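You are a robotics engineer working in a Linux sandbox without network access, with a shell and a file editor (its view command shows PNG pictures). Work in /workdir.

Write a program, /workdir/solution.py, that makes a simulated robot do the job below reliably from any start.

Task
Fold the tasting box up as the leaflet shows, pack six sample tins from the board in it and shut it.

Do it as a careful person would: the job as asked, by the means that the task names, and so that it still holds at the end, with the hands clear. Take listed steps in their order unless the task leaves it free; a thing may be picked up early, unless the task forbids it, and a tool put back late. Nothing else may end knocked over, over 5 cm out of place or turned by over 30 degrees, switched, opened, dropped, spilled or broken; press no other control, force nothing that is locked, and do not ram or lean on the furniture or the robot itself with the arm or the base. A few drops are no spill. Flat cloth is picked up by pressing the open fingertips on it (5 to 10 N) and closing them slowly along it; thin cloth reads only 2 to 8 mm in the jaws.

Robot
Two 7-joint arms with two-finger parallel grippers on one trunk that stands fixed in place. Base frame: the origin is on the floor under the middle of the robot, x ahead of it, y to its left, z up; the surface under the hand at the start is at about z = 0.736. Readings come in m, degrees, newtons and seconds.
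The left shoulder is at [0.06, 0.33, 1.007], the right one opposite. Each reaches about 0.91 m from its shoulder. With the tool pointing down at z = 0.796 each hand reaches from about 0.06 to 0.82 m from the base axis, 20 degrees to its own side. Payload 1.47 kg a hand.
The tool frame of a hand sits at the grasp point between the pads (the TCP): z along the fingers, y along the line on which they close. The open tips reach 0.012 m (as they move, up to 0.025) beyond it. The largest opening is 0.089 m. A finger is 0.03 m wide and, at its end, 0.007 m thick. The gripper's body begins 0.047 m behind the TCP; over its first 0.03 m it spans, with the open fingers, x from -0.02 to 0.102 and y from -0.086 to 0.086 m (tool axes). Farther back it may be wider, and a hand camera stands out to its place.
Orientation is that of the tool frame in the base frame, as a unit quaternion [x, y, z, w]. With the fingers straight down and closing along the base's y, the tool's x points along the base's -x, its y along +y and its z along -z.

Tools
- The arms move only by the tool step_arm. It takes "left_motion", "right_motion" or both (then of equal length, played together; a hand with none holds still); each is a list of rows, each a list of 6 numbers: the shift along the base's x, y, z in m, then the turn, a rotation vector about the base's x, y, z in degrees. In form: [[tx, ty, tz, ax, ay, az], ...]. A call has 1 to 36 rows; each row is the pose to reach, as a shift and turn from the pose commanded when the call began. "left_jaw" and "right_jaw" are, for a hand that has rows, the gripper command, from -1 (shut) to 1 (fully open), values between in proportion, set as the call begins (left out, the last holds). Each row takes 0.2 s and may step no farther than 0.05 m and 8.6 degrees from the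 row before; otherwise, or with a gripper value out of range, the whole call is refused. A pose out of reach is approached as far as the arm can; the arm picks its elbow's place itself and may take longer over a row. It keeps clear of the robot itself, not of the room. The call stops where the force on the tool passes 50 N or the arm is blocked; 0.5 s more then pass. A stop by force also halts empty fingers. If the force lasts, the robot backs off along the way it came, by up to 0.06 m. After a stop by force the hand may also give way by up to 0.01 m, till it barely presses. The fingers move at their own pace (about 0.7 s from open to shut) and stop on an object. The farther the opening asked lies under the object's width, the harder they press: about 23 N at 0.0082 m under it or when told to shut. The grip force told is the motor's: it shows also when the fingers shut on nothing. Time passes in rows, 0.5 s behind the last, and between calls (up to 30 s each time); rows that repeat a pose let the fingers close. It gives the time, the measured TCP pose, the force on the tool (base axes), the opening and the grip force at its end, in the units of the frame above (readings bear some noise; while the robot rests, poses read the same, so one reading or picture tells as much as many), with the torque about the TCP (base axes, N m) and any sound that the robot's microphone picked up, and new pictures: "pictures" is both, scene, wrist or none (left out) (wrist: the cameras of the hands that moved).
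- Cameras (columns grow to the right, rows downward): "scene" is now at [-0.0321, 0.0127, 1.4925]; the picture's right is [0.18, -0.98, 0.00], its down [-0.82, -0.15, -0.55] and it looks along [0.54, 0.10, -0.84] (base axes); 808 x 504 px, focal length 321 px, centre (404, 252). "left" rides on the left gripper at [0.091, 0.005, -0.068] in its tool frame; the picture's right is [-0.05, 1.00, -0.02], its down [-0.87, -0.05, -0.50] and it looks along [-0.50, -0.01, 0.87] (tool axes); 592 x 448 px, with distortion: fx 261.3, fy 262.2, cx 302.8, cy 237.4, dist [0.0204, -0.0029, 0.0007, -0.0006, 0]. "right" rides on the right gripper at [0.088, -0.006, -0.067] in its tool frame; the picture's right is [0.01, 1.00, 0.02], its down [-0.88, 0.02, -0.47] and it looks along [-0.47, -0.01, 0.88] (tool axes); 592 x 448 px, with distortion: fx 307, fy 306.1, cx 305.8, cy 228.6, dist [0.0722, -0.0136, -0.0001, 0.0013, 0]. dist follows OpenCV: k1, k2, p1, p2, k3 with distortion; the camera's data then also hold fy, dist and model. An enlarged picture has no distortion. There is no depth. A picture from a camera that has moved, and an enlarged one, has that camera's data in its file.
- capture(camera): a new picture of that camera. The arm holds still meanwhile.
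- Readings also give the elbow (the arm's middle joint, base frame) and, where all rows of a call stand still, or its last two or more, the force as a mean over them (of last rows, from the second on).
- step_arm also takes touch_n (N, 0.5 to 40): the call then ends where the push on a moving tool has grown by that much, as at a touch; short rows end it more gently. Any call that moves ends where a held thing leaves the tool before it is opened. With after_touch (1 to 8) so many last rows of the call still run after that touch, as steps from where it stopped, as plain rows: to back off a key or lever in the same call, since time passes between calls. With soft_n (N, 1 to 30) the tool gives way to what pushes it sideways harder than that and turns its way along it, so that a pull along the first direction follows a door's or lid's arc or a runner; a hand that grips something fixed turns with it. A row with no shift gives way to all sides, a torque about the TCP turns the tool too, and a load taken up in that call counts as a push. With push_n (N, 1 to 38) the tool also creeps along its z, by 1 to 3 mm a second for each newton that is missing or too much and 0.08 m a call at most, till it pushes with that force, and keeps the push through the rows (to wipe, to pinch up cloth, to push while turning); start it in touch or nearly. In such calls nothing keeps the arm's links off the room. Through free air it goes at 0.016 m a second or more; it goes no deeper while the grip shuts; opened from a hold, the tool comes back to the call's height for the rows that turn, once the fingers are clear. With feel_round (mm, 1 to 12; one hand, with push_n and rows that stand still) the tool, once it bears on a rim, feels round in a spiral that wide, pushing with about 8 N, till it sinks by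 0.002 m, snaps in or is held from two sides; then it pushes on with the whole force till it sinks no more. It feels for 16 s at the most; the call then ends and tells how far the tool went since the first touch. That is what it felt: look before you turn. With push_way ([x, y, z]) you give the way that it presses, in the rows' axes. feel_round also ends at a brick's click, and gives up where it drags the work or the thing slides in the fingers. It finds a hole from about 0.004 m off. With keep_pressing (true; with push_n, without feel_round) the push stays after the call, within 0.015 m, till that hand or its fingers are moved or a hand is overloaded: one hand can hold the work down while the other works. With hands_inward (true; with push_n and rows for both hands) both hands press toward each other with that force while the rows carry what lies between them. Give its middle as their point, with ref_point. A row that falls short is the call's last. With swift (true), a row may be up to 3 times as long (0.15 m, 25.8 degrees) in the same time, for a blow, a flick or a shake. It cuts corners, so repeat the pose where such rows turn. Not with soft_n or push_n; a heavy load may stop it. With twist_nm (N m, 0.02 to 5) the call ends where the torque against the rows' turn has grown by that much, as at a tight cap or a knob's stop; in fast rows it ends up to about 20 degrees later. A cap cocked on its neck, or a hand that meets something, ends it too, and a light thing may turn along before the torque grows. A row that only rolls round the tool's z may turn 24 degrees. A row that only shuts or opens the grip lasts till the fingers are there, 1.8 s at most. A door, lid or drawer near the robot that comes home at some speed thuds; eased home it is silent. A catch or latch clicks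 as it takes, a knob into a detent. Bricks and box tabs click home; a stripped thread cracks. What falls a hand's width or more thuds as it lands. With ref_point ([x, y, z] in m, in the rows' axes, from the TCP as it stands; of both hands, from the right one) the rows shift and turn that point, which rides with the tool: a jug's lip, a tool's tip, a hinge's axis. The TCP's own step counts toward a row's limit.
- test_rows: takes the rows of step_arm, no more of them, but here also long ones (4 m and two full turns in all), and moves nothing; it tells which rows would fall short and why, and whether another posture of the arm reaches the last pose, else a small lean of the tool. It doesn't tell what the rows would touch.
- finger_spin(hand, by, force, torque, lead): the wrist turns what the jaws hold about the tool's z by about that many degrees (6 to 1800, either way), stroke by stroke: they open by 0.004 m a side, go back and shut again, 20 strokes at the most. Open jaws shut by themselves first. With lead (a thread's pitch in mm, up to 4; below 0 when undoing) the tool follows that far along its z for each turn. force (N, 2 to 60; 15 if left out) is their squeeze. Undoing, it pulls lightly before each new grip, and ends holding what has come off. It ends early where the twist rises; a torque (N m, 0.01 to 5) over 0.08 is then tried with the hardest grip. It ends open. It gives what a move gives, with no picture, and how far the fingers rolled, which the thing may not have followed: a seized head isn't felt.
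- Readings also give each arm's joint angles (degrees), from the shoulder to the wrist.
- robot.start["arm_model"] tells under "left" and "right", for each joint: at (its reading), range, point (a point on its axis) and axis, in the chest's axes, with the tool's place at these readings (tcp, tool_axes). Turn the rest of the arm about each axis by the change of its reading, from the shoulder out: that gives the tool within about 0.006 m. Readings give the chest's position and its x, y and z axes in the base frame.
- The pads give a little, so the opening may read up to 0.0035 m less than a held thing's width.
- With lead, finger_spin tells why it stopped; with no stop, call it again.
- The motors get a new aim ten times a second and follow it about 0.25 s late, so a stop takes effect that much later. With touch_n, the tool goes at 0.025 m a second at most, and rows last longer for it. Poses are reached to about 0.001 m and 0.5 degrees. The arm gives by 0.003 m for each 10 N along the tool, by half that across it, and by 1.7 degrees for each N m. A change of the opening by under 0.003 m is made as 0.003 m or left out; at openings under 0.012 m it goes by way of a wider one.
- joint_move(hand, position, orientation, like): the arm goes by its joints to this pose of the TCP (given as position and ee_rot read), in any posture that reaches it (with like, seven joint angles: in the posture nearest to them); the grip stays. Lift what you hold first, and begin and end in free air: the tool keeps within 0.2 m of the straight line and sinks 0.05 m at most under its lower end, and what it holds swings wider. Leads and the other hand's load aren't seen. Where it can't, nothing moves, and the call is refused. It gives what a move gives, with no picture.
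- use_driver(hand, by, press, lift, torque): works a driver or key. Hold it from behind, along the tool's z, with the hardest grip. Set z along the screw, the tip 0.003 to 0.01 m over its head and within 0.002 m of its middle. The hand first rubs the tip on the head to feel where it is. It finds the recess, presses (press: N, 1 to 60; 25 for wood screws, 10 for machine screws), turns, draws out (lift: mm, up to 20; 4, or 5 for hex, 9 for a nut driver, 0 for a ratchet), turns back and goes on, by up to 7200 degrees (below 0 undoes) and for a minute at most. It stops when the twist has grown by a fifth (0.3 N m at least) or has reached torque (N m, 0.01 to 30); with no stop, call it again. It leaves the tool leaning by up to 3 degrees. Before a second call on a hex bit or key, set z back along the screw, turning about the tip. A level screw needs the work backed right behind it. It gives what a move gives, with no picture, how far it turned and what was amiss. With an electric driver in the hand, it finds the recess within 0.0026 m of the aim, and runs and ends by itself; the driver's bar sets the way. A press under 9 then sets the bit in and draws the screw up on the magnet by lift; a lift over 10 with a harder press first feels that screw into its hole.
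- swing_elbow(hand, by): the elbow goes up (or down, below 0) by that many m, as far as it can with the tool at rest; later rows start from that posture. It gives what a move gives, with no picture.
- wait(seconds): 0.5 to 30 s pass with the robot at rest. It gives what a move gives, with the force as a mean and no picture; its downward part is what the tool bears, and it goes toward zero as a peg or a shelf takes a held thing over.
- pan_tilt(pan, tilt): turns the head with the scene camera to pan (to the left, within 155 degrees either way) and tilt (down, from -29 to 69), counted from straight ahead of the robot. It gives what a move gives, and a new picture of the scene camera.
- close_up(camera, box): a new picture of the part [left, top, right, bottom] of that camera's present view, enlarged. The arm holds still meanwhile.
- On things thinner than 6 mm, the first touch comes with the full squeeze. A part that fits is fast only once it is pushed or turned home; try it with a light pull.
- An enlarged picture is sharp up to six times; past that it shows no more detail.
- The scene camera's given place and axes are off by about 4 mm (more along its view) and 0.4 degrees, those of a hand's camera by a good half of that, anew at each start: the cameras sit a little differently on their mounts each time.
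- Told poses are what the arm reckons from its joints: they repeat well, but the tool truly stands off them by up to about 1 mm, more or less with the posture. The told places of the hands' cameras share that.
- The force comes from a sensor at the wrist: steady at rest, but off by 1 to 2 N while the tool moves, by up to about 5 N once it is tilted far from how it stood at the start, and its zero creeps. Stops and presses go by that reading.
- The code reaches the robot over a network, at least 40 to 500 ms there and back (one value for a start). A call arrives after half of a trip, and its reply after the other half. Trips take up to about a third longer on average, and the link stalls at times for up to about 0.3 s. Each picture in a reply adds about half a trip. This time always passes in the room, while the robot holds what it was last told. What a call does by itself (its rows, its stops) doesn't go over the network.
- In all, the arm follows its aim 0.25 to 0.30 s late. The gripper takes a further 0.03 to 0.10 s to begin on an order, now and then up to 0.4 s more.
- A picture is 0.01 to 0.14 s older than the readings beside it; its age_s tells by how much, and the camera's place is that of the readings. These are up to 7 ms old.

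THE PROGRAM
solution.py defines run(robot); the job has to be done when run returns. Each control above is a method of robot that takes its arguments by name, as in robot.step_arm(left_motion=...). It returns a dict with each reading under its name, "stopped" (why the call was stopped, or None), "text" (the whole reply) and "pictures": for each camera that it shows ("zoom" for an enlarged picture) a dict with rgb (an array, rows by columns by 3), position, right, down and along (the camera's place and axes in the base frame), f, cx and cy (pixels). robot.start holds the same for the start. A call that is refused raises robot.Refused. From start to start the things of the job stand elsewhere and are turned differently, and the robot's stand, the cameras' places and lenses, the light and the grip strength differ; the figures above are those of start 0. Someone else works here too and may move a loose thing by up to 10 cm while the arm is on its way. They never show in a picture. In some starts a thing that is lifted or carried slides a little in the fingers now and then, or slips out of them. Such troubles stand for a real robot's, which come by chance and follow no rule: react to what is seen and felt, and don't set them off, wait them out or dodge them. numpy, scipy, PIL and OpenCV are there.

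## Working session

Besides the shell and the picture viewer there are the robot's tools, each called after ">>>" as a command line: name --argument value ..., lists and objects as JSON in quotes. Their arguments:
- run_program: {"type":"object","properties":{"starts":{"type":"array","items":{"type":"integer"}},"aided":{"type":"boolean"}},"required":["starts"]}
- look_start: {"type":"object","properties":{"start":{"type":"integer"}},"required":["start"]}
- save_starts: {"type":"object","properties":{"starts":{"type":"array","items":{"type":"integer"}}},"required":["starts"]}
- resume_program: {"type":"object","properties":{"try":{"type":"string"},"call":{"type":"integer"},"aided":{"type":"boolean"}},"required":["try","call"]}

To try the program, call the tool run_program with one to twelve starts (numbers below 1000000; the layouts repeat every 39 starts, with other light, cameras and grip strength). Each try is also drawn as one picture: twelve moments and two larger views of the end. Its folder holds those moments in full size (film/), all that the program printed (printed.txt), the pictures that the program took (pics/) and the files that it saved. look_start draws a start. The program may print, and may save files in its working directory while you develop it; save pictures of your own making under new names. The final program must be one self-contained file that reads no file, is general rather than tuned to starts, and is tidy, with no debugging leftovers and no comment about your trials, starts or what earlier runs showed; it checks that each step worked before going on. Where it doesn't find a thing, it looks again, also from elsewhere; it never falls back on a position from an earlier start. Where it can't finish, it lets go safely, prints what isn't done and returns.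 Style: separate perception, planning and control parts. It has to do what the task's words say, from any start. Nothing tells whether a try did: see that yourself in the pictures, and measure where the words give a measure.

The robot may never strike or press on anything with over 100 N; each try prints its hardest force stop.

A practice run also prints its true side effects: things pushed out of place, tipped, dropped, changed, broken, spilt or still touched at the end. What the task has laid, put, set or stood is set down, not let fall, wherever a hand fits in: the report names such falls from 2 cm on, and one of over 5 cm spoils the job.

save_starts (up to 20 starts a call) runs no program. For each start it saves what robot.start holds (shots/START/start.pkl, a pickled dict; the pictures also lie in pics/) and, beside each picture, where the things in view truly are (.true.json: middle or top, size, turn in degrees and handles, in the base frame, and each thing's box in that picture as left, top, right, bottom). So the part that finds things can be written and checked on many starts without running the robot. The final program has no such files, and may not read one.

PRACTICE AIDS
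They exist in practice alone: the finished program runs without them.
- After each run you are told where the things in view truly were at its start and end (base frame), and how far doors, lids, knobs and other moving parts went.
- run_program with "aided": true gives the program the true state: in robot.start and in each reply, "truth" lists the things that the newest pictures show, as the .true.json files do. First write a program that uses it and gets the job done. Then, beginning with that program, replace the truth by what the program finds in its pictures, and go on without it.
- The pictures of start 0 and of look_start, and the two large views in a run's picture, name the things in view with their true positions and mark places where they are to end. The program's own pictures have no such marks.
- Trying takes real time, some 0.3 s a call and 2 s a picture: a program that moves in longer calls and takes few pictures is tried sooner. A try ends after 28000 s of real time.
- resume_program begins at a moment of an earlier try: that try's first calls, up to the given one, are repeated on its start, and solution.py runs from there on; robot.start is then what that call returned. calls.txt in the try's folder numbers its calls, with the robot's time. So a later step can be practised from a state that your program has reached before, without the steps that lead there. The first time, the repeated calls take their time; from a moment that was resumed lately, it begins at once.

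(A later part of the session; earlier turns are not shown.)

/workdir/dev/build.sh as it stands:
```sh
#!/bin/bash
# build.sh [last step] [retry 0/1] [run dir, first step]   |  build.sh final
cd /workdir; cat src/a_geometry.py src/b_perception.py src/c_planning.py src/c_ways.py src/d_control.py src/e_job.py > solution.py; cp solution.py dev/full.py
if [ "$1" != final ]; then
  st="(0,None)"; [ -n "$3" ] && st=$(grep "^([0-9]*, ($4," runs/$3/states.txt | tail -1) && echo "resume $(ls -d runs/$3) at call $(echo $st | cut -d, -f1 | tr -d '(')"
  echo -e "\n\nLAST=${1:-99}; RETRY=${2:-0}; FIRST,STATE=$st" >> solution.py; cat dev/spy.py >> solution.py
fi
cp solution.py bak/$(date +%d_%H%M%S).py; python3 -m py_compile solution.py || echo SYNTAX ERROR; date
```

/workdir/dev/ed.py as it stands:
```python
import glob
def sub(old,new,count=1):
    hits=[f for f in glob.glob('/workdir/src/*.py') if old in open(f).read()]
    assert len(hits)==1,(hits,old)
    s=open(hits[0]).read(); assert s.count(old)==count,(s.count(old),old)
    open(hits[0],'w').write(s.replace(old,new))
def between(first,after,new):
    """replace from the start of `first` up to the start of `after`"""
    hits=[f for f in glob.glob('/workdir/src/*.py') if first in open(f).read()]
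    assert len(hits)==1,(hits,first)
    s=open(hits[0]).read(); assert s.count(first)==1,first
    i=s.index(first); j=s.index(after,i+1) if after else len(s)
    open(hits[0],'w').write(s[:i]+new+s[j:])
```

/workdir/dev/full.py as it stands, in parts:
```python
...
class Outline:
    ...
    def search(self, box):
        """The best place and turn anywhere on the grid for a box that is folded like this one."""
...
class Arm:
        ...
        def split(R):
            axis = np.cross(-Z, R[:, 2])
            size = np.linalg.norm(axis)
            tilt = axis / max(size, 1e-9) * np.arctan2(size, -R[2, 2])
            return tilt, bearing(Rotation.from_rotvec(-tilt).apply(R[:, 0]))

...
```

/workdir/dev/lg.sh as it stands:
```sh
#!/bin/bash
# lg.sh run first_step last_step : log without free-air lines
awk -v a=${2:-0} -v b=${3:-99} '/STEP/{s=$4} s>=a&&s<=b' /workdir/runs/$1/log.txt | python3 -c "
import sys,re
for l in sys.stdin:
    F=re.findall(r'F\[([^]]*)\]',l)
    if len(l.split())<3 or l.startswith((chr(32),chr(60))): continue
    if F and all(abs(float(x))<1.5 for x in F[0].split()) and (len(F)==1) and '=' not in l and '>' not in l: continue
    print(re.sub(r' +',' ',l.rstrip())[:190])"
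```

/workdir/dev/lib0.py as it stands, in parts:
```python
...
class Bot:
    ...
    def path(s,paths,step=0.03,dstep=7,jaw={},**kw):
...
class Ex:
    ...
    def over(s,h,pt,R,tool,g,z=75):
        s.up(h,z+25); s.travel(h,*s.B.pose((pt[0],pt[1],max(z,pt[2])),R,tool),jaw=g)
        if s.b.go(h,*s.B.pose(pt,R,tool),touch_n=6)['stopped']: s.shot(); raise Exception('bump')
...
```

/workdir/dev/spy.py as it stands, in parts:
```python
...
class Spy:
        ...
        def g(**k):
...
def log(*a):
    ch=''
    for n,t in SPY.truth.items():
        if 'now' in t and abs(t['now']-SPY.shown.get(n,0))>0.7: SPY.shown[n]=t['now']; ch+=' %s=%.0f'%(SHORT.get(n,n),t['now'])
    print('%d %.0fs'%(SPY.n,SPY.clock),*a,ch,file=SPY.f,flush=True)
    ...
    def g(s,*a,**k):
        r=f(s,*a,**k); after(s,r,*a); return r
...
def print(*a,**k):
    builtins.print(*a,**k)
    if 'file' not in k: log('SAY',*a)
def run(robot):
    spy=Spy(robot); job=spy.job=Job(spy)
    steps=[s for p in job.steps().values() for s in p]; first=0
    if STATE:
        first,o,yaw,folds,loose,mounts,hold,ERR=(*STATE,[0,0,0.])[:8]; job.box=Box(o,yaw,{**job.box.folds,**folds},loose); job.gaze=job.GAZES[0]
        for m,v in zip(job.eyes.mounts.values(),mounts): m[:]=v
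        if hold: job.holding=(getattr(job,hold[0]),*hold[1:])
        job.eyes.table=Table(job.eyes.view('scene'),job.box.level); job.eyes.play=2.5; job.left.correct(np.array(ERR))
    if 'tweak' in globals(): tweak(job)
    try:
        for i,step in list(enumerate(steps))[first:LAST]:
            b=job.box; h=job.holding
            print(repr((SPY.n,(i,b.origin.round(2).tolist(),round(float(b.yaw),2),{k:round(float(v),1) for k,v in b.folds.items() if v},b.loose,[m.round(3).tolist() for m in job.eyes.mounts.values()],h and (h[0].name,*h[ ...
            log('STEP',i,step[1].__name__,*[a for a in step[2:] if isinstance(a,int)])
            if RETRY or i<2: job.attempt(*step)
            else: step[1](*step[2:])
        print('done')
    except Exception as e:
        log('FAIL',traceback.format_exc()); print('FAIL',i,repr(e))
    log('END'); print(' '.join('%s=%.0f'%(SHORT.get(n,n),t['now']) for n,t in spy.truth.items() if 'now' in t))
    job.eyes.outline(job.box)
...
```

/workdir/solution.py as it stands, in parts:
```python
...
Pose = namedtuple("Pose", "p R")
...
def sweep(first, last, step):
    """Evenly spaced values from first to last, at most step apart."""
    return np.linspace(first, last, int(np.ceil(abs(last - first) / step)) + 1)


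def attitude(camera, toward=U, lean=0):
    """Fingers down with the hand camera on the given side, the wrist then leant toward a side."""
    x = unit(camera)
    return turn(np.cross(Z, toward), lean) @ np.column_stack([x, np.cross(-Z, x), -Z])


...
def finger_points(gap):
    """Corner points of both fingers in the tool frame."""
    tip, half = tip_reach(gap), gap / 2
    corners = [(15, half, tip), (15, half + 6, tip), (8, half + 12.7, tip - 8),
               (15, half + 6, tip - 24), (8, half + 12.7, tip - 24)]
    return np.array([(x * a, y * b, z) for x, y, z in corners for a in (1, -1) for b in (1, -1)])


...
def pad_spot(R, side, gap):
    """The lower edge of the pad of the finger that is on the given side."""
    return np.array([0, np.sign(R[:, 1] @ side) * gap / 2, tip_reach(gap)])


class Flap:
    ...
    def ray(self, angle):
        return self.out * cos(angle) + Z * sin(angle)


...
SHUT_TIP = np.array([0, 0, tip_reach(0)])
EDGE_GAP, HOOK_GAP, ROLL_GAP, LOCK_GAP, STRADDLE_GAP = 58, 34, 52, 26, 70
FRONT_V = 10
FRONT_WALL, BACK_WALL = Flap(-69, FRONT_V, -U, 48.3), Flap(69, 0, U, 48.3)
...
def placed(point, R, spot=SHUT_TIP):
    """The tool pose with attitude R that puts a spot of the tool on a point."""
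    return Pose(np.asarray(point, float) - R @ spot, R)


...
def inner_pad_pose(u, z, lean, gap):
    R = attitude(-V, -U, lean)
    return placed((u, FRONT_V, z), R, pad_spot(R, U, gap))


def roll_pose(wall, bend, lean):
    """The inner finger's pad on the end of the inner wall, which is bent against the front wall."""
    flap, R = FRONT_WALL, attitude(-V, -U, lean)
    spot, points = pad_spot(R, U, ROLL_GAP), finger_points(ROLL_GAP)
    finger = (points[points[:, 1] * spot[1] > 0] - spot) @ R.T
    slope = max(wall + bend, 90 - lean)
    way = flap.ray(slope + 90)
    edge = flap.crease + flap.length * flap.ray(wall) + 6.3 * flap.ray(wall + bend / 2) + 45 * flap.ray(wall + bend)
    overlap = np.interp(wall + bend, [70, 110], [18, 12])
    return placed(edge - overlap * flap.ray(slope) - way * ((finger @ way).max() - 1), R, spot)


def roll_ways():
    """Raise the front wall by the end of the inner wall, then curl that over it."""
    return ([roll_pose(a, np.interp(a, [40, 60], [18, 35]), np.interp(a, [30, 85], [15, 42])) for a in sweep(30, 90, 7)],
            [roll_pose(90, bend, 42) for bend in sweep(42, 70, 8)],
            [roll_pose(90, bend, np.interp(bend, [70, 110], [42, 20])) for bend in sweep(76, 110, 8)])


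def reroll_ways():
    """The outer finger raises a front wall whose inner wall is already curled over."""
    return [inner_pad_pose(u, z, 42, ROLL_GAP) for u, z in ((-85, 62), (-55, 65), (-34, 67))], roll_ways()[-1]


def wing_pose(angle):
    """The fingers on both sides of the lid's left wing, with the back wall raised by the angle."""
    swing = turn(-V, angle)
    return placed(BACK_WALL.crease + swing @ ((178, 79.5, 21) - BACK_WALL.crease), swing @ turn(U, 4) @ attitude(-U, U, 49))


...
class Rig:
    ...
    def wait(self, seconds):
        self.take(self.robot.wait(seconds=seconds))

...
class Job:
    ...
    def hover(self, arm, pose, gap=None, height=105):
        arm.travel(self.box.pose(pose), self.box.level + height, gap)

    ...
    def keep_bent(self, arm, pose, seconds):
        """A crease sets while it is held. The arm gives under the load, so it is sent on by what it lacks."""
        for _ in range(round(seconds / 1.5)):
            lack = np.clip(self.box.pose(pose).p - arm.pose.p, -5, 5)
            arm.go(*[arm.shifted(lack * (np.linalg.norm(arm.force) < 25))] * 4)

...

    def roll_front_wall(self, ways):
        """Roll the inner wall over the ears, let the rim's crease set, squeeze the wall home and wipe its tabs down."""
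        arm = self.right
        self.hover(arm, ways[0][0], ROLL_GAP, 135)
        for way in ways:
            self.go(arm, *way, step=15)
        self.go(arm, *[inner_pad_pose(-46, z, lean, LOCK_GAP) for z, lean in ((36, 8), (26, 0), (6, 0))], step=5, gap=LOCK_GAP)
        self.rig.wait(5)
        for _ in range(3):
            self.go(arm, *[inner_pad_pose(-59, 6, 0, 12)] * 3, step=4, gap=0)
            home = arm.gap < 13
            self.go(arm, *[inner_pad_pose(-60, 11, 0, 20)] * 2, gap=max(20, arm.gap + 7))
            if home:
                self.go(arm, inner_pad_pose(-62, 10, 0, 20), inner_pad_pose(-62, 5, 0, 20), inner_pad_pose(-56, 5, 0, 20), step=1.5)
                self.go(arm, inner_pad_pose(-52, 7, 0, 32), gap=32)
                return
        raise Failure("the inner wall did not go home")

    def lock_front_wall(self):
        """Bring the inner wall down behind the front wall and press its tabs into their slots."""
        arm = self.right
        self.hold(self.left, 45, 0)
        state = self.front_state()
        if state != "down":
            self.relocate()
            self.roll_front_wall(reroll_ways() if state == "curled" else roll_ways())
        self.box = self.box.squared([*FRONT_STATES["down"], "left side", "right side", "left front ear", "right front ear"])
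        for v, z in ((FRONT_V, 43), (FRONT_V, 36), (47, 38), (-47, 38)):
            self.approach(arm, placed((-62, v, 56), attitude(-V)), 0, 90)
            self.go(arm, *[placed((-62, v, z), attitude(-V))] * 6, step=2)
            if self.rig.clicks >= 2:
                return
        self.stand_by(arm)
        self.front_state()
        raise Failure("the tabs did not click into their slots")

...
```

>>> resume_program --try "074_start18" --call 165 --aided true

```text
start 18: the program ran to its end; ended at 334 s after 3 calls; force stops 0; side effects: taster is still touched; picture: runs/075_start18/film.png
truly, at the start (base frame, m): tasting box middle [0.545, 0.224, 0.748], turned -22.0 degrees; sample tin middle [0.522, -0.025, 0.767], turned -119.0 degrees; tasting box inside top [0.545, 0.225, 0.75], turned -22.0 degrees; sample tin middle [0.541, -0.141, 0.767], turned -60.0 degrees; sample tin middle [0.491, -0.088, 0.767], turned 31.0 degrees; sample tin middle [0.422, 0.023, 0.767], turned 158.0 degrees; sample tin middle [0.401, -0.083, 0.767], turned 174.0 degrees; sample tin middle [0.592, -0.032, 0.767], turned -42.0 degrees; tasting box left front ear middle [0.406, 0.178, 0.748], turned to -0.0 degrees (shut 90.0, open 0.0); tasting box left side middle [0.442, 0.266, 0.748], turned to 0.0 degrees (shut 90.0, open 0.0); tasting box front wall middle [0.509, 0.137, 0.748], turned to -0.0 degrees (shut 90.0, open 0.0); tasting box wall top middle [0.499, 0.112, 0.748], turned to -0.0 degrees (shut 90.0, open 0.0); tasting box inner wall middle [0.489, 0.087, 0.748], turned to 0.0 degrees (shut 90.0, open 0.0); board middle [0.497, -0.059, 0.752], turned -113.0 degrees; tasting box left back ear middle [0.477, 0.351, 0.748],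 turned to 0.0 degrees (shut 90.0, open 0.0); tasting box back wall middle [0.58, 0.31, 0.748], turned to -0.0 degrees (shut 90.0, open 0.0)
truly, at the end (base frame, m): tasting box middle [0.478, 0.263, 0.748], turned -25.0 degrees; sample tin middle [0.522, -0.025, 0.767], turned -119.0 degrees; tasting box inside top [0.479, 0.265, 0.75], turned -25.0 degrees; sample tin middle [0.541, -0.141, 0.767], turned -60.0 degrees; sample tin middle [0.491, -0.088, 0.767], turned 31.0 degrees; sample tin middle [0.422, 0.023, 0.767], turned 158.0 degrees; sample tin middle [0.401, -0.083, 0.767], turned 174.0 degrees; sample tin middle [0.592, -0.032, 0.767], turned -42.0 degrees; tasting box back wall middle [0.517, 0.348, 0.748], turned to 0.0 degrees (shut 90.0, open 0.0); tasting box left back ear middle [0.452, 0.35, 0.773], turned to 84.8 degrees (shut 90.0, open 0.0); tasting box right back ear middle [0.563, 0.3, 0.774], turned to 83.6 degrees (shut 90.0, open 0.0); tasting box left side middle [0.399, 0.3, 0.773], turned to 88.1 degrees (shut 90.0, open 0.0); tasting box right side middle [0.558, 0.226, 0.773], turned to 86.3 degrees (shut 90.0, open 0.0); tasting box lid middle [0.554, 0.428, 0.748], turned to -0.0 degrees (shut 90.0, open 0.0); tasting box left front ear middle [0.396, 0.225, 0.773], turned to 83.9 degrees (shut 90.0, open 0.0); tasting box right front ear middle [0.502, 0.175, 0.774], turned to 81.7 degrees (shut 90.0, open 0.0)
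truly, parts that move: tasting box left front ear turns from 90 (shut) to 0 (open) degrees: -0 at the start, -73.7 to 88.8 on the way, 83.9 at the end; tasting box left side turns from 90 (shut) to 0 (open) degrees: 0 at the start, 0 to 159.5 on the way, 88.1 at the end; tasting box front wall turns from 90 (shut) to 0 (open) degrees: -0 at the start, -0 to 81.1 on the way, 38.5 at the end; tasting box wall top turns from 90 (shut) to 0 (open) degrees: -0 at the start, -0.1 to 15.5 on the way, 3.9 at the end; tasting box inner wall turns from 90 (shut) to 0 (open) degrees: 0 at the start, 0 to 38.6 on the way, 20.6 at the end; tasting box left back ear turns from 90 (shut) to 0 (open) degrees: 0 at the start, -73.7 to 84.9 on the way, 84.8 at the end; tasting box back wall turns from 90 (shut) to 0 (open) degrees: -0 at the start, -0 to -0 on the way, 0 at the end; tasting box left lid wing turns from 90 (shut) to 0 (open) degrees: 0 at the start, 0 to 0 on the way, 0 at the end
FAIL 10 TypeError("unsupported operand type(s) for -: 'float' and 'NoneType'")
bw=0 Lbe=85 Rbe=84 Ls=88 Rs=86 lid=-0 Lfe=84 Rfe=82
```

```bash
cd /workdir; dev/lg.sh 075_start18 9 11 | cut -c1-210 | head -70
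```

```text
166 332s STEP 10 lock_front_wall Lbe=85 Rbe=84 Ls=88 Rs=86 Lfe=84 Rfe=82
167 332s angle {'front wall': 41, 'rim': 6, 'inner wall': 15}
167 332s FAIL Traceback (most recent call last):
TypeError: unsupported operand type(s) for -: 'float' and 'NoneType'
167 332s SAY FAIL 10 TypeError("unsupported operand type(s) for -: 'float' and 'NoneType'")
167 332s END
167 332s SAY bw=0 Lbe=85 Rbe=84 Ls=88 Rs=86 lid=-0 Lfe=84 Rfe=82
```

```bash
cd /workdir; sed -i "s/    if hold: job.holding=(getattr(job,hold\[0\]),\*hold\[1:\])/    if hold: job.note_hold(getattr(job,hold[0]),*hold[1:]); job.anchor=job.anchor-np.array(ERR)*(hold[0]=='left')/" dev/spy.py; dev/build.sh 11 0 074_start18 10
```

```text
resume runs/074_start18 at call 165
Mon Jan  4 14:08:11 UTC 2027
```

>>> resume_program --try "074_start18" --call 165 --aided true

```text
start 18: the program ran to its end; ended at 402 s after 40 calls; force stops 0; side effects: taster is still touched; picture: runs/076_start18/film.png
truly, at the start (base frame, m): tasting box middle [0.545, 0.224, 0.748], turned -22.0 degrees; sample tin middle [0.522, -0.025, 0.767], turned -119.0 degrees; tasting box inside top [0.545, 0.225, 0.75], turned -22.0 degrees; sample tin middle [0.541, -0.141, 0.767], turned -60.0 degrees; sample tin middle [0.491, -0.088, 0.767], turned 31.0 degrees; sample tin middle [0.422, 0.023, 0.767], turned 158.0 degrees; sample tin middle [0.401, -0.083, 0.767], turned 174.0 degrees; sample tin middle [0.592, -0.032, 0.767], turned -42.0 degrees; tasting box left front ear middle [0.406, 0.178, 0.748], turned to -0.0 degrees (shut 90.0, open 0.0); tasting box left side middle [0.442, 0.266, 0.748], turned to 0.0 degrees (shut 90.0, open 0.0); tasting box front wall middle [0.509, 0.137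, 0.748], turned to -0.0 degrees (shut 90.0, open 0.0); tasting box wall top middle [0.499, 0.112, 0.748], turned to -0.0 degrees (shut 90.0, open 0.0); tasting box inner wall middle [0.489, 0.087, 0.748], turned to 0.0 degrees (shut 90.0, open 0.0); board middle [0.497, -0.059, 0.752], turned -113.0 degrees; tasting box left back ear middle [0.477, 0.351, 0.748], turned to 0.0 degrees (shut 90.0, open 0.0); tasting box back wall middle [0.58, 0.31, 0.748], turned to -0.0 degrees (shut 90.0, open 0.0)
truly, at the end (base frame, m): tasting box middle [0.479, 0.262, 0.748], turned -24.0 degrees; sample tin middle [0.522, -0.025, 0.767], turned -119.0 degrees; tasting box inside top [0.479, 0.263, 0.75], turned -24.0 degrees; sample tin middle [0.541, -0.141, 0.767], turned -60.0 degrees; sample tin middle [0.491, -0.088, 0.767], turned 31.0 degrees; sample tin middle [0.422, 0.023, 0.767], turned 158.0 degrees; sample tin middle [0.401, -0.083, 0.767], turned 174.0 degrees; sample tin middle [0.592, -0.032, 0.767], turned -42.0 degrees; tasting box back wall middle [0.517, 0.346, 0.748], turned to 0.1 degrees (shut 90.0, open 0.0); tasting box left back ear middle [0.452, 0.348, 0.772], turned to 84.8 degrees (shut 90.0, open 0.0); tasting box right back ear middle [0.561, 0.3, 0.771], turned to 83.6 degrees (shut 90.0, open 0.0); tasting box left side middle [0.4, 0.297, 0.773], turned to 89.7 degrees (shut 90.0, open 0.0); tasting box right side middle [0.557, 0.226, 0.773], turned to 91.9 degrees (shut 90.0, open 0.0); tasting box lid middle [0.553, 0.427, 0.748], turned to -0.1 degrees (shut 90.0, open 0.0); tasting box right front ear middle [0.503, 0.178, 0.771], turned to 88.3 degrees (shut 90.0, open 0.0); tasting box left front ear middle [0.398, 0.224, 0.773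], turned to 86.1 degrees (shut 90.0, open 0.0)
truly, parts that move: tasting box left front ear turns from 90 (shut) to 0 (open) degrees: -0 at the start, -0 to 108.2 on the way, 86.1 at the end; tasting box left side turns from 90 (shut) to 0 (open) degrees: 0 at the start, 0 to 90.4 on the way, 89.7 at the end; tasting box front wall turns from 90 (shut) to 0 (open) degrees: -0 at the start, -0 to 90.6 on the way, 40.8 at the end; tasting box wall top turns from 90 (shut) to 0 (open) degrees: -0 at the start, -0 to 58 on the way, 26.9 at the end; tasting box inner wall turns from 90 (shut) to 0 (open) degrees: 0 at the start, 0 to 126.6 on the way, 75 at the end; tasting box left back ear turns from 90 (shut) to 0 (open) degrees: 0 at the start, 0 to 84.8 on the way, 84.8 at the end; tasting box back wall turns from 90 (shut) to 0 (open) degrees: -0 at the start, -0 to 0.1 on the way, 0.1 at the end; tasting box right back ear turns from 90 (shut) to 0 (open) degrees: 83.6 at the start, 83.6 to 83.6 on the way, 83.6 at the end
FAIL 10 Failure('the tabs did not click into their slots')
bw=0 Lbe=85 Rbe=84 Ls=90 Rs=92 lid=-0 Lfe=86 Rfe=88 in=75 top=27 fw=41
```

```bash
cd /workdir; dev/lg.sh 076_start18 9 11 | cut -c1-210 | head -70
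```

```text
166 332s STEP 10 lock_front_wall Lbe=85 Rbe=84 Ls=88 Rs=86 Lfe=84 Rfe=82
167 332s angle {'front wall': 41, 'rim': 6, 'inner wall': 15}
168 332s fit [476.7 262.3 65.2] q1.00 err[-1.3 -0.7 -0.5 0.2]
169 335s R[-177.8 9.7 113.4] F[0.2 -0.8 -0.6] g52 in=21 top=4
170 340s R[-67.6 10.3 65.3] F[-0.3 -0.9 1.6] g52 Lfe=90 Rfe=90 in=30 top=9 fw=90
171 342s R[-53.6 10.7 48.0] F[-2.2 -0.0 3.2] g53 Rfe=91 in=49 top=24
172 344s R[-56.8 10.5 34.2] F[0.4 -0.1 3.5] g53 in=81 top=29
173 346s R[-58.1 10.5 28.8] F[3.9 -0.8 0.5] g27 > stopped in row 4 (right hand): the held thing left the tool; the commanded pose is now the measured one Rfe=90 in=119 top=24 fw=89
174 348s R[-57.4 10.6 7.4] F[3.9 -0.4 2.2] g27 in=126 top=28 fw=90
175 354s L[42.5 -0.3 4.3] F[-0.6 0.2 32.9] g0 R[-58.3 10.5 6.4] F[3.3 -0.0 1.7] g26 top=29
176 356s L[40.8 -0.3 4.3] F[-1.7 0.6 33.8] g0 R[-64.0 10.3 3.6] F[6.6 -0.4 -0.2] g14 in=125 top=47
177 357s R[-69.1 10.7 10.0] F[5.6 -0.7 -2.7] g22 in=124 top=50
178 359s R[-66.4 10.7 9.0] F[-3.8 2.1 6.3] g9 in=121 top=58
179 360s R[-69.0 10.2 9.4] F[4.9 -0.7 -2.0] g21 in=123 top=51
180 363s R[-66.0 10.1 4.3] F[1.8 -0.4 0.3] g21 in=120
181 364s R[-67.8 10.2 6.1] F[2.3 0.4 -1.5] g32 top=45
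182 366s R[-68.2 10.0 64.8] F[0.3 -0.1 -0.2] g32 Lfe=86 Rfe=86 in=75 top=28 fw=52
183 368s R[-61.7 9.5 66.5] F[0.2 0.1 0.1] g0 in=77 fw=48
184 368s fit [476.2 260.9 65.1] q0.82 err[-1.8 -1.1 -0.5 0.1]
185 370s R[-61.7 9.3 55.8] F[0.3 -0.3 0.5] g0 Lfe=85 Rfe=85 in=89 top=31 fw=47
186 374s R[-59.3 9.2 51.5] F[-1.6 0.1 10.3] g0 Lfe=89 Rfe=89 in=93 fw=49
187 375s R[-62.5 9.9 65.9] F[0.1 -0.0 0.0] g0 Lfe=87 Rfe=87 in=78 top=28
189 376s fit [476.2 260.9 65.1] q0.82 err[-1.8 -1.1 -0.5 0.1]
190 378s R[-61.5 10.2 57.0] F[0.3 -0.5 0.8] g0 in=88 top=30 fw=47
191 382s R[-58.5 9.8 51.0] F[-4.2 0.9 18.6] g0 Lfe=108 Rfe=108 in=92 top=31 fw=50
192 383s R[-62.3 9.8 66.3] F[0.4 -0.2 0.1] g0 Lfe=87 Rfe=87 in=77 top=28 fw=48
193 384s R[-62.0 46.8 64.8] F[0.6 -0.6 0.3] g0 Ls=90 in=80 top=29 fw=44
194 384s fit [476.2 261.1 65.1] q0.95 err[-1.8 -0.9 -0.5 0.1]
195 386s R[-61.6 47.0 56.5] F[0.8 -1.1 0.5] g0 Lfe=87 in=90 top=30 fw=40
196 390s R[-58.5 47.3 51.5] F[-4.5 0.6 17.0] g0 Lfe=103 in=94 top=32 fw=41
197 391s R[-62.0 48.3 66.3] F[0.2 -0.0 0.3] g0 Lfe=87 in=80 top=28 fw=40
198 392s R[-61.6 -47.8 65.9] F[0.3 -0.2 -0.2] g0 Rs=90 Rfe=87 in=75
199 392s fit [477.1 260.7 65.6] q0.68 err[-1.9 -0.3 -0.5 -0.4] fw=39
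200 394s R[-62.0 -46.8 55.8] F[0.3 0.0 0.2] g0 in=84 fw=35
201 398s R[-60.5 -46.4 45.7] F[-3.2 1.7 11.3] g0 Rs=92 Rfe=88 in=94 top=31 fw=31
202 399s R[-62.1 -46.9 80.1] F[0.1 -0.2 -0.3] g0 in=75 top=27 fw=41
203 401s R[-229.0 -125.9 130.2] F[0.3 -0.1 -0.2] g0 Lfe=86
204 401s angle {'front wall': 51, 'rim': 52, 'inner wall': 66}
204 401s FAIL Traceback (most recent call last):
204 401s SAY FAIL 10 Failure('the tabs did not click into their slots')
204 401s END
204 401s SAY bw=0 Lbe=85 Rbe=84 Ls=90 Rs=92 lid=-0 Lfe=86 Rfe=88 in=75 top=27 fw=41
```

```bash
cd /workdir; cat > dev/curl.py <<'E'
import re,glob,sys
for d in sorted(sum([glob.glob('runs/%s_*/log.txt'%k) for k in sys.argv[1:]],[])):
    v={}; step=0; out=[]
    for l in open(d):
        v.update(re.findall(r' (top|in|fw)=(-?\d+)',l))
        if 'STEP' in l: step=int(l.split()[3])
        m=re.search(r'R\[(\S+) (\S+) (\S+)\] F\[(.*?)\] g(\d+)',l)
        if m and (step==10 and float(m[3])<70 or step==9 and float(m[1])>-50): out.append('%s/%s%s'%(v.get('top'),v.get('in'),'*'*l.count('click')))
    print(d[5:-8],*out[:13])
E
python3 dev/curl.py 059 066 068 074
```

```text
059_start11 97/43 82/97 82/98 82/98 82/97
059_start2 81/98 82/98 82/99 82/98
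059_start26 98/42 82/97 82/98 82/98 82/97
059_start3
059_start31
059_start37
066_start42
066_start44
066_start45 80/99 80/100 80/100 80/98
066_start50 96/44 96/44 83/96 83/97 83/97 83/96
066_start53 81/98 81/99 81/99 81/98
066_start60 80/98 82/98 82/98 82/98 82/98 82/98 82/98 82/97
066_start70
066_start72
068_start0 None/None 21/27 16/21 34/34 73/36 97/43 97/43 71/109 78/101 81/98** 81/98 81/98 81/98
068_start10 None/None 37/10 28/7 52/14 93/13 96/44 96/43 71/109 78/101 81/98** 81/98 81/98 81/98
068_start12
068_start13 None/None 36/13 27/9 52/15 90/15 97/42 97/42 71/109 78/101 82/97** 82/97 82/97 82/97
068_start70 None/None 22/28 15/20 35/33 75/35 97/46 97/45 71/109 79/102 81/98** 81/98 81/98 81/98
068_start72 None/None 14/39 9/27 24/46 50/57 83/60 83/60 70/111 71/109 73/106 73/106 73/106 73/106
068_start8 None/None 37/10 26/6 50/14 90/14 96/42 96/42 71/109 78/102 81/98** 81/98 81/98 81/98
068_start9 None/None 18/29 14/23 32/38 66/38 97/42 97/42 70/110 78/101 82/97** 82/97 82/97 82/97
074_start12 None/None 17/32 13/25 31/41 65/41 97/41 97/41 71/109 78/101 81/98** 81/98 81/98 81/98
074_start15 None/None 34/15 24/10 47/19 82/20 97/40 97/40 71/109 78/101 81/98** 81/98 81/98 81/98
074_start16 None/None 36/11 28/8 53/14 92/14 97/43 97/41 71/109 79/100 82/97** 82/97 82/97 82/97
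074_start17 None/None 16/37 11/26 25/44 60/46 96/43 96/43 71/109 77/102 81/98** 81/98 81/98 81/98
074_start18 None/None 12/39 9/29 23/48 24/85 18/110 18/110 11/120 11/120 9/124 9/123 9/125 9/123
074_start19 None/None 20/30 15/23 33/37 71/38 97/42 97/42 70/110 77/102 82/97** 82/97 82/97 82/97
074_start22 None/None 17/30 13/24 31/39 68/40 97/43 97/43 71/109 78/101 82/97** 82/97 82/97 82/97
074_start23 None/None 38/11 28/7 50/14 93/14 97/44 97/44 70/110 77/102 81/98** 81/98 81/98 81/98
```

```bash
cd /workdir; dev/lg.sh 068_start72 10 10 | cut -c1-170; python3 - <<'E'
import sys; sys.path.insert(0,'/workdir/dev')
from ed import *
sub("EDGE_GAP, HOOK_GAP, ROLL_GAP, LOCK_GAP, STRADDLE_GAP = 58, 34, 52, 26, 70","EDGE_GAP, HOOK_GAP, ROLL_GAP, REROLL_GAP, STRADDLE_GAP = 58, 34, 22, 52, 70")
between('''def roll_pose(''','''def wing_pose(''','''def roll_pose(wall, bend, lean):
    """The inner fingertip on the inner wall. It presses close to the rim, or the rim's own crease might not give."""
    flap, R = FRONT_WALL, attitude(-V, -U, lean)
    spot, points = pad_spot(R, U, ROLL_GAP), finger_points(ROLL_GAP)
    finger = (points[points[:, 1] * spot[1] > 0] - spot) @ R.T
    slope = max(wall + bend, 90 - lean)
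    way = flap.ray(slope + 90)
    edge = flap.crease + flap.length * flap.ray(wall) + 6.3 * flap.ray(wall + 0.7 * bend) + 45 * flap.ray(wall + bend)
    overlap = np.interp(wall + bend, [70, 110], [18, 32])
    return placed(edge - overlap * flap.ray(slope) - way * ((finger @ way).max() + 0.5), R, spot)


def roll_way():
    """Raise the front wall by the inner wall, then curl that over it."""
    return ([roll_pose(a, np.interp(a, [40, 60], [18, 35]), np.interp(a, [30, 85], [15, 42])) for a in sweep(30, 90, 7)]
            + [roll_pose(90, bend, min(42, 105 - bend)) for bend in sweep(42, 100, 7)])


def reroll_way():
    """The outer finger raises a front wall whose inner wall is already curled over."""
    steps = [(-85, 62, 42), (-55, 65, 42), (-34, 67, 42), (-32, 55, 33), (-34, 45, 20)]
    return [inner_pad_pose(*step, REROLL_GAP) for step in steps]


''')
between('''    def roll_front_wall(''','''        self.rig.wait(5)''','''    def roll_front_wall(self, way, gap):
        """Roll the inner wall over the ears, let the rim's crease set, squeeze the wall home and wipe its tabs down."""
        arm = self.right
        self.hover(arm, way[0], gap, 135)
        self.go(arm, *way, step=15)
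        self.go(arm, inner_pad_pose(-49, 40, 3, ROLL_GAP), inner_pad_pose(-49, 6, 0, ROLL_GAP), step=4, gap=ROLL_GAP)
''')
sub('''self.roll_front_wall(reroll_ways() if state == "curled" else roll_ways())''','''self.roll_front_wall(*((reroll_way(), REROLL_GAP) if state == "curled" else (roll_way(), ROLL_GAP)))''')
E
dev/build.sh 11 0 074_start18 10; cat > dev/slow.py <<'E'

def tweak(job):
    old=job.go
    def go(arm,*way,**k):
        if 'step' in k and (k['step']==15 or k.get('gap')==22):
            if len(way)==2: way=[Pose(way[0].p+(way[1].p-way[0].p)*a,way[1].R) for a in (0,0,.1,.2,.35,.5,1)]
            for i in range(0,len(way),2): old(arm,*way[i:i+2],**k)
        else: return old(arm,*way,**k)
    job.go=go
E
cat dev/slow.py >> solution.py
```

```text
189 367s STEP 10 lock_front_wall
190 367s angle {'front wall': 41, 'rim': 6, 'inner wall': 15}
191 367s fit [555.3 233.3 62.3] q1.00 err[-0.7 -1.7 0.7 0.3]
193 375s R[-68.2 9.6 65.5] F[-2.6 -0.6 0.7] g52 fw=90 Rfe=90 top=9 in=27 Lfe=90
194 377s R[-53.4 9.5 49.9] F[-3.7 -0.6 3.9] g53 Rfe=91 top=24 in=46 Lfe=91
195 379s R[-55.7 9.7 36.0] F[-0.4 -0.2 4.0] g53 Rfe=92 top=50 in=57 Lfe=93
196 381s R[-51.7 11.0 6.3] F[1.5 0.8 1.4] g40 fw=87 Rfe=89 top=83 in=60 Lfe=89
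197 387s L[40.1 0.5 3.7] F[1.1 0.7 34.4] g0 R[-51.7 10.4 5.7] F[1.4 1.4 1.0] g40
198 389s R[-63.5 9.8 3.2] F[7.8 -1.1 -0.1] g9 fw=90 top=70 in=111
199 390s R[-69.7 9.8 10.1] F[3.1 0.6 -1.8] g21 top=71 in=109
200 394s R[-66.1 11.1 4.9] F[-0.9 0.1 -0.1] g20 top=73 in=106
204 398s fit [555.6 233.4 62.4] q1.00 err[-0.4 -1.6 0.7 0.4]
206 403s R[-60.0 10.0 51.5] F[-5.6 2.1 11.5] g0 > heard: click, click top=80 in=99
resume runs/074_start18 at call 165
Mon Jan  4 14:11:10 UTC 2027
```

>>> resume_program --try "074_start18" --call 165 --aided true

```text
start 18: the program ran to its end; ended at 357 s after 19 calls; force stops 1, the hardest at 53 N; side effects: taster is still touched; taster roll is still touched; taster inner is still touched; picture: runs/077_start18/film.png
truly, at the start (base frame, m): tasting box middle [0.545, 0.224, 0.748], turned -22.0 degrees; sample tin middle [0.522, -0.025, 0.767], turned -119.0 degrees; tasting box inside top [0.545, 0.225, 0.75], turned -22.0 degrees; sample tin middle [0.541, -0.141, 0.767], turned -60.0 degrees; sample tin middle [0.491, -0.088, 0.767], turned 31.0 degrees; sample tin middle [0.422, 0.023, 0.767], turned 158.0 degrees; sample tin middle [0.401, -0.083, 0.767], turned 174.0 degrees; sample tin middle [0.592, -0.032, 0.767], turned -42.0 degrees; tasting box left front ear middle [0.406, 0.178, 0.748], turned to -0.0 degrees (shut 90.0, open 0.0); tasting box left side middle [0.442, 0.266, 0.748], turned to 0.0 degrees (shut 90.0, open 0.0); tasting box front wall middle [0.509, 0.137, 0.748], turned to -0.0 degrees (shut 90.0, open 0.0); tasting box wall top middle [0.499, 0.112, 0.748], turned to -0.0 degrees (shut 90.0, open 0.0); tasting box inner wall middle [0.489, 0.087, 0.748], turned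 to 0.0 degrees (shut 90.0, open 0.0); board middle [0.497, -0.059, 0.752], turned -113.0 degrees; tasting box left back ear middle [0.477, 0.351, 0.748], turned to 0.0 degrees (shut 90.0, open 0.0); tasting box back wall middle [0.58, 0.31, 0.748], turned to -0.0 degrees (shut 90.0, open 0.0)
truly, at the end (base frame, m): tasting box middle [0.479, 0.264, 0.748], turned -25.0 degrees; tasting box inside top [0.48, 0.265, 0.75], turned -25.0 degrees; sample tin middle [0.541, -0.141, 0.767], turned -60.0 degrees; sample tin middle [0.491, -0.088, 0.767], turned 31.0 degrees; sample tin middle [0.422, 0.023, 0.767], turned 158.0 degrees; sample tin middle [0.401, -0.083, 0.767], turned 174.0 degrees; tasting box inner wall middle [0.463, 0.228, 0.802], turned to 33.9 degrees (shut 90.0, open 0.0); tasting box wall top middle [0.452, 0.205, 0.799], turned to 51.9 degrees (shut 90.0, open 0.0); tasting box back wall middle [0.519, 0.349, 0.748], turned to 0.0 degrees (shut 90.0, open 0.0); tasting box front wall middle [0.45, 0.202, 0.773], turned to 90.9 degrees (shut 90.0, open 0.0); tasting box left back ear middle [0.453, 0.351, 0.774], turned to 84.8 degrees (shut 90.0, open 0.0); tasting box right back ear middle [0.564, 0.3, 0.775], turned to 83.6 degrees (shut 90.0, open 0.0); tasting box left front ear middle [0.4, 0.234, 0.774], turned to 99.7 degrees (shut 90.0, open 0.0); tasting box right front ear middle [0.507, 0.183, 0.775], turned to 97.1 degrees (shut 90.0, open 0.0); tasting box left side middle [0.4, 0.301, 0.773], turned to 87.1 degrees (shut 90.0, open 0.0); tasting box right side middle [0.56, 0.227, 0.772], turned to 85.1 degrees (shut 90.0, open 0.0)
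truly, parts that move: tasting box left front ear turns from 90 (shut) to 0 (open) degrees: -0 at the start, -0 to 99.8 on the way, 99.7 at the end; tasting box left side turns from 90 (shut) to 0 (open) degrees: 0 at the start, 0 to 88.1 on the way, 87.1 at the end; tasting box front wall turns from 90 (shut) to 0 (open) degrees: -0 at the start, -0 to 90.9 on the way, 90.9 at the end; tasting box wall top turns from 90 (shut) to 0 (open) degrees: -0 at the start, -0 to 53.2 on the way, 51.9 at the end; tasting box inner wall turns from 90 (shut) to 0 (open) degrees: 0 at the start, 0 to 46.2 on the way, 33.9 at the end; tasting box left back ear turns from 90 (shut) to 0 (open) degrees: 0 at the start, 0 to 84.8 on the way, 84.8 at the end; tasting box back wall turns from 90 (shut) to 0 (open) degrees: -0 at the start, -0 to -0 on the way, 0 at the end; tasting box right back ear turns from 90 (shut) to 0 (open) degrees: 83.6 at the start, 83.6 to 83.6 on the way, 83.6 at the end
FAIL 10 Failure('the right hand was stopped: stopped in row 4 (right hand): the force on the tool passed its limit at 53 N (the readings are from after the stop); the commanded pose is now the measured one')
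bw=0 Lbe=85 Rbe=84 Ls=87 Rs=86 lid=-0 Lfe=100 Rfe=97 in=34 top=52 fw=91
```

```bash
cd /workdir; dev/lg.sh 077_start18 9 11 | cut -c1-210 | head -70
```

```text
166 332s STEP 10 lock_front_wall Lbe=85 Rbe=84 Ls=88 Rs=86 Lfe=84 Rfe=82
167 332s angle {'front wall': 41, 'rim': 6, 'inner wall': 15}
168 332s fit [476.7 262.3 65.2] q1.00 err[-1.3 -0.7 -0.5 0.2]
169 336s R[-164.5 10.7 110.6] F[0.4 -0.0 -0.3] g22 in=21 top=4
170 338s R[-154.9 9.2 46.8] F[0.4 -0.1 -0.2] g22 fw=38
171 339s R[-129.2 9.0 61.2] F[-0.2 -0.3 0.0] g22 Ls=87 Lfe=85 fw=53
172 340s R[-102.5 9.2 63.5] F[-0.7 0.2 0.8] g22 Lfe=87 Rfe=86 in=25 top=6 fw=68
173 342s R[-87.3 9.5 61.3] F[-1.3 0.0 0.2] g22 Lfe=88 Rfe=88 fw=78
174 343s R[-69.2 8.9 60.6] F[-2.3 0.4 1.0] g22 Lfe=90 Rfe=90 in=26 top=8 fw=90
175 344s R[-64.0 8.9 59.3] F[-3.1 0.3 3.3] g23 in=33 top=12
176 345s R[-60.6 8.7 58.5] F[-3.5 0.6 5.3] g23 in=38 top=15
177 347s R[-60.0 8.5 56.3] F[-2.2 -0.4 4.8] g23 Lfe=91 Rfe=92 in=40 top=27
178 348s R[-58.3 8.2 56.9] F[-0.8 -0.4 6.7] g23 in=42 top=29
179 349s R[-57.4 8.1 56.6] F[0.8 -0.8 7.6] g24 Lfe=90 in=45 top=33
180 352s R[-56.3 8.2 51.6] F[0.7 -0.6 13.6] g22 Lfe=91 Rfe=93 in=46 top=50
181 353s R[-55.7 8.2 51.4] F[-2.5 0.2 21.5] g23 in=45 top=51
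182 355s R[-54.7 8.1 51.2] F[-11.1 2.8 36.3] g25 in=40 top=53
183 356s R[-52.3 7.6 54.0] F[-2.8 1.0 4.7] g22 > stopped in row 4 (right hand): the force on the tool passed its limit at 53 N (the readings are from after the stop); the commanded pose is n
183 356s FAIL Traceback (most recent call last):
183 356s SAY FAIL 10 Failure('the right hand was stopped: stopped in row 4 (right hand): the force on the tool passed its limit at 53 N (the readings are from after the stop); the commanded 
183 356s END
183 356s SAY bw=0 Lbe=85 Rbe=84 Ls=87 Rs=86 lid=-0 Lfe=100 Rfe=97 in=34 top=52 fw=91
```

```bash
cd /workdir; python3 - <<'E'
import sys; sys.path.insert(0,'/workdir/dev')
from ed import *
sub("EDGE_GAP, HOOK_GAP, ROLL_GAP, REROLL_GAP, STRADDLE_GAP = 58, 34, 22, 52, 70","EDGE_GAP, HOOK_GAP, ROLL_GAP, REROLL_GAP, LOCK_GAP, STRADDLE_GAP = 58, 34, 34, 52, 22, 70")
sub('''for bend in sweep(42, 100, 7)])''','''for bend in sweep(42, 100, 7)]
            + [inner_pad_pose(-50, z, 3, ROLL_GAP) for z in (46, 42, 38)])''')
sub('''inner_pad_pose(-49, 40, 3, ROLL_GAP), inner_pad_pose(-49, 6, 0, ROLL_GAP), step=4, gap=ROLL_GAP)''','''*[inner_pad_pose(-50, z, 0, LOCK_GAP) for z in (36, 6)], step=5, gap=LOCK_GAP)''')
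sub("(-32, 55, 33), (-34, 45, 20)]","(-32, 55, 33), (-34, 45, 20), (-35, 38, 5)]")
E
dev/build.sh 11 0 074_start18 10; cat dev/slow.py >> solution.py
```

```text
resume runs/074_start18 at call 165
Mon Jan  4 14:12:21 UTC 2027
```

>>> resume_program --try "074_start18" --call 165 --aided true

```text
start 18: the program ran to its end; ended at 376 s after 28 calls; force stops 0; side effects: taster is still touched; taster inner is still touched; picture: runs/078_start18/film.png
truly, at the start (base frame, m): tasting box middle [0.545, 0.224, 0.748], turned -22.0 degrees; sample tin middle [0.522, -0.025, 0.767], turned -119.0 degrees; tasting box inside top [0.545, 0.225, 0.75], turned -22.0 degrees; sample tin middle [0.541, -0.141, 0.767], turned -60.0 degrees; sample tin middle [0.491, -0.088, 0.767], turned 31.0 degrees; sample tin middle [0.422, 0.023, 0.767], turned 158.0 degrees; sample tin middle [0.401, -0.083, 0.767], turned 174.0 degrees; sample tin middle [0.592, -0.032, 0.767], turned -42.0 degrees; tasting box left front ear middle [0.406, 0.178, 0.748], turned to -0.0 degrees (shut 90.0, open 0.0); tasting box left side middle [0.442, 0.266, 0.748], turned to 0.0 degrees (shut 90.0, open 0.0); tasting box front wall middle [0.509, 0.137, 0.748], turned to -0.0 degrees (shut 90.0, open 0.0); tasting box wall top middle [0.499, 0.112, 0.748], turned to -0.0 degrees (shut 90.0, open 0.0); tasting box inner wall middle [0.489, 0.087, 0.748], turned to 0.0 degrees (shut 90.0, open 0.0); board middle [0.497, -0.059, 0.752], turned -113.0 degrees; tasting box left back ear middle [0.477, 0.351, 0.748], turned to 0.0 degrees (shut 90.0, open 0.0); tasting box back wall middle [0.58, 0.31, 0.748], turned to -0.0 degrees (shut 90.0, open 0.0)
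truly, at the end (base frame, m): tasting box middle [0.478, 0.263, 0.748], turned -25.0 degrees; tasting box inside top [0.479, 0.264, 0.75], turned -25.0 degrees; sample tin middle [0.541, -0.141, 0.767], turned -60.0 degrees; sample tin middle [0.422, 0.023, 0.767], turned 158.0 degrees; sample tin middle [0.401, -0.083, 0.767], turned 174.0 degrees; tasting box wall top middle [0.45, 0.202, 0.796], turned to 97.5 degrees (shut 90.0, open 0.0); tasting box front wall middle [0.449, 0.2, 0.773], turned to 88.7 degrees (shut 90.0, open 0.0); tasting box inner wall middle [0.455, 0.214, 0.774], turned to 61.1 degrees (shut 90.0, open 0.0); tasting box back wall middle [0.517, 0.347, 0.748], turned to 0.0 degrees (shut 90.0, open 0.0); tasting box left front ear middle [0.399, 0.227, 0.772], turned to 89.5 degrees (shut 90.0, open 0.0); tasting box left back ear middle [0.453, 0.35, 0.772], turned to 84.8 degrees (shut 90.0, open 0.0); tasting box right back ear middle [0.561, 0.3, 0.772], turned to 83.6 degrees (shut 90.0, open 0.0); tasting box right front ear middle [0.502, 0.179, 0.772], turned to 89.5 degrees (shut 90.0, open 0.0); tasting box left side middle [0.4, 0.299, 0.773], turned to 90.5 degrees (shut 90.0, open 0.0); tasting box right side middle [0.556, 0.226, 0.773], turned to 90.5 degrees (shut 90.0, open 0.0); tasting box lid middle [0.554, 0.427, 0.748], turned to -0.0 degrees (shut 90.0, open 0.0)
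truly, parts that move: tasting box left front ear turns from 90 (shut) to 0 (open) degrees: -0 at the start, -0 to 93.4 on the way, 89.5 at the end; tasting box left side turns from 90 (shut) to 0 (open) degrees: 0 at the start, 0 to 90.5 on the way, 90.5 at the end; tasting box front wall turns from 90 (shut) to 0 (open) degrees: -0 at the start, -0 to 90.6 on the way, 88.7 at the end; tasting box wall top turns from 90 (shut) to 0 (open) degrees: -0 at the start, -0 to 98.6 on the way, 97.5 at the end; tasting box inner wall turns from 90 (shut) to 0 (open) degrees: 0 at the start, 0 to 61.3 on the way, 61.1 at the end; tasting box left back ear turns from 90 (shut) to 0 (open) degrees: 0 at the start, 0 to 84.8 on the way, 84.8 at the end; tasting box back wall turns from 90 (shut) to 0 (open) degrees: -0 at the start, -0 to -0 on the way, 0 at the end; tasting box right back ear turns from 90 (shut) to 0 (open) degrees: 83.6 at the start, 83.6 to 83.6 on the way, 83.6 at the end
FAIL 10 Failure('the inner wall did not go home')
bw=0 Lbe=85 Rbe=84 Ls=87 Rs=85 lid=-0 Lfe=90 Rfe=90 in=61 top=98 fw=89
```

```bash
cd /workdir; dev/lg.sh 078_start18 9 11 | cut -c1-210 | tail -n +9
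```

```text
174 343s R[-73.3 10.9 56.6] F[-1.9 1.3 0.8] g35 Lfe=90 Rfe=90 in=27 top=9 fw=90
175 344s R[-68.9 11.1 55.4] F[-3.0 0.9 3.5] g35 in=33 top=12
176 345s R[-65.5 11.1 54.0] F[-3.1 1.3 5.8] g35 in=38 top=15
177 347s R[-64.6 10.9 53.0] F[-2.1 0.9 4.5] g35 Rfe=92 in=39 top=28
178 348s R[-63.9 10.5 55.0] F[-0.6 1.0 6.9] g36 in=42 top=30
179 349s R[-62.8 10.3 56.4] F[1.0 0.4 7.2] g36 in=44 top=32
180 351s R[-64.0 10.2 48.3] F[1.1 -0.2 6.3] g36 Lfe=88 Rfe=88 in=47 top=55 fw=80
181 352s R[-63.1 10.4 45.9] F[0.0 0.1 8.6] g37 in=45 top=58 fw=78
182 354s R[-58.1 10.1 45.5] F[-3.0 0.5 12.2] g24 Lfe=93 Rfe=94 in=43 top=73 fw=91
183 356s R[-58.1 10.2 42.0] F[-4.6 0.9 15.3] g25 Rfe=93 in=42 top=86
184 357s R[-57.5 10.2 37.3] F[-5.7 1.2 19.4] g27 Lfe=93 Rfe=93 in=44 top=97
185 359s R[-54.4 10.2 24.9] F[0.9 0.6 20.0] g38 Lfe=91 Rfe=91 in=57 top=99
186 365s L[42.8 -0.3 4.2] F[-0.4 0.6 35.1] g0 R[-55.0 9.9 22.7] F[0.9 0.6 17.8] g39 Lfe=90 Rfe=90 in=60 fw=89
187 366s R[-55.0 10.0 22.8] F[9.9 -0.4 13.8] g39
188 368s R[-62.3 10.1 23.5] F[9.4 -0.7 7.2] g51 top=98
189 370s R[-55.0 10.2 22.3] F[11.8 -1.3 12.7] g39
190 372s R[-62.3 10.0 22.6] F[8.9 -0.9 6.8] g50 in=61
191 374s R[-55.5 10.1 23.0] F[7.5 -0.1 14.7] g38
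192 376s R[-63.3 10.1 23.7] F[7.0 -0.7 7.7] g48
192 376s FAIL Traceback (most recent call last):
192 376s SAY FAIL 10 Failure('the inner wall did not go home')
192 376s END
192 376s SAY bw=0 Lbe=85 Rbe=84 Ls=87 Rs=85 lid=-0 Lfe=90 Rfe=90 in=61 top=98 fw=89
```

```bash
cd /workdir; ls runs/078_start18/film runs/078_start18/pics | tail -22; f=$(ls runs/078_start18/pics/*zoom.png | tail -1); cp $f view/a.png
```

```text
02_333s.png
03_333s.png
04_333s.png
05_351s.png
06_351s.png
07_370s.png
08_370s.png
09_370s.png
10_376s.png
11_376s.png

runs/078_start18/pics:
202_zoom.json
202_zoom.png
203_scene.json
203_scene.png
204_zoom.json
204_zoom.png
205_zoom.json
205_zoom.png
232_zoom.json
232_zoom.png
```

View /workdir/view/a.png

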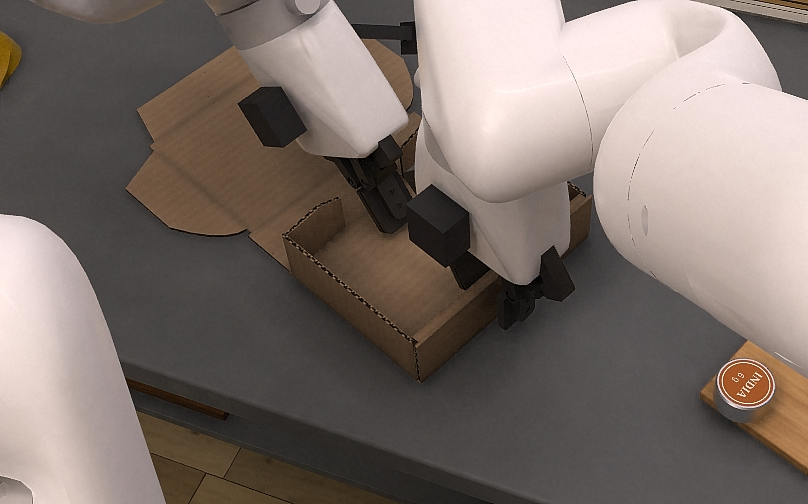

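```bash
cd /workdir; python3 - <<'E'
import sys; sys.path.insert(0,'/workdir/dev')
from ed import *
sub("= 58, 34, 34, 52, 22, 70","= 58, 34, 34, 52, 40, 70")
sub('''[roll_pose(90, bend, min(42, 105 - bend)) for bend in sweep(42, 100, 7)]
            + [inner_pad_pose(-50, z, 3, ROLL_GAP) for z in (46, 42, 38)])''','''[roll_pose(90, bend, 42) for bend in sweep(42, 130, 7)])''')
sub("[70, 110], [18, 32])","[70, 110], [18, 29])")
sub('''        self.go(arm, *[inner_pad_pose(-50, z, 0, LOCK_GAP) for z in (36, 6)], step=5, gap=LOCK_GAP)''','''        self.keep_bent(arm, way[-1], 4.5)
        self.go(arm, *lock_way(), step=6, gap=LOCK_GAP)''')
sub("(-32, 55, 33), (-34, 45, 20), (-35, 38, 5)]","(-32, 55, 40), (-34, 42, 38)]")
sub('''def wing_pose(''','''def lock_way():
    """The fingers go down on both sides of the curled wall."""
    return [inner_pad_pose(*step, LOCK_GAP) for step in ((-36, 38, 25), (-32, 32, 10), (-32, 24, 0), (-32, 6, 0))]


def wing_pose(''')
E
sed -i "s/k.get('gap')==22/k.get('gap')==40/; s/for i in range(0,len(way),2): old(arm,\*way\[i:i+2\],\*\*k)/n=1 if len(way)<6 else 2\n            for i in range(0,len(way),n): old(arm,*way[i:i+n],**k)/" dev/slow.py; dev/build.sh 11 0 074_start18 10; cat dev/slow.py >> solution.py
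```

```text
resume runs/074_start18 at call 165
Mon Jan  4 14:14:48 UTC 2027
```

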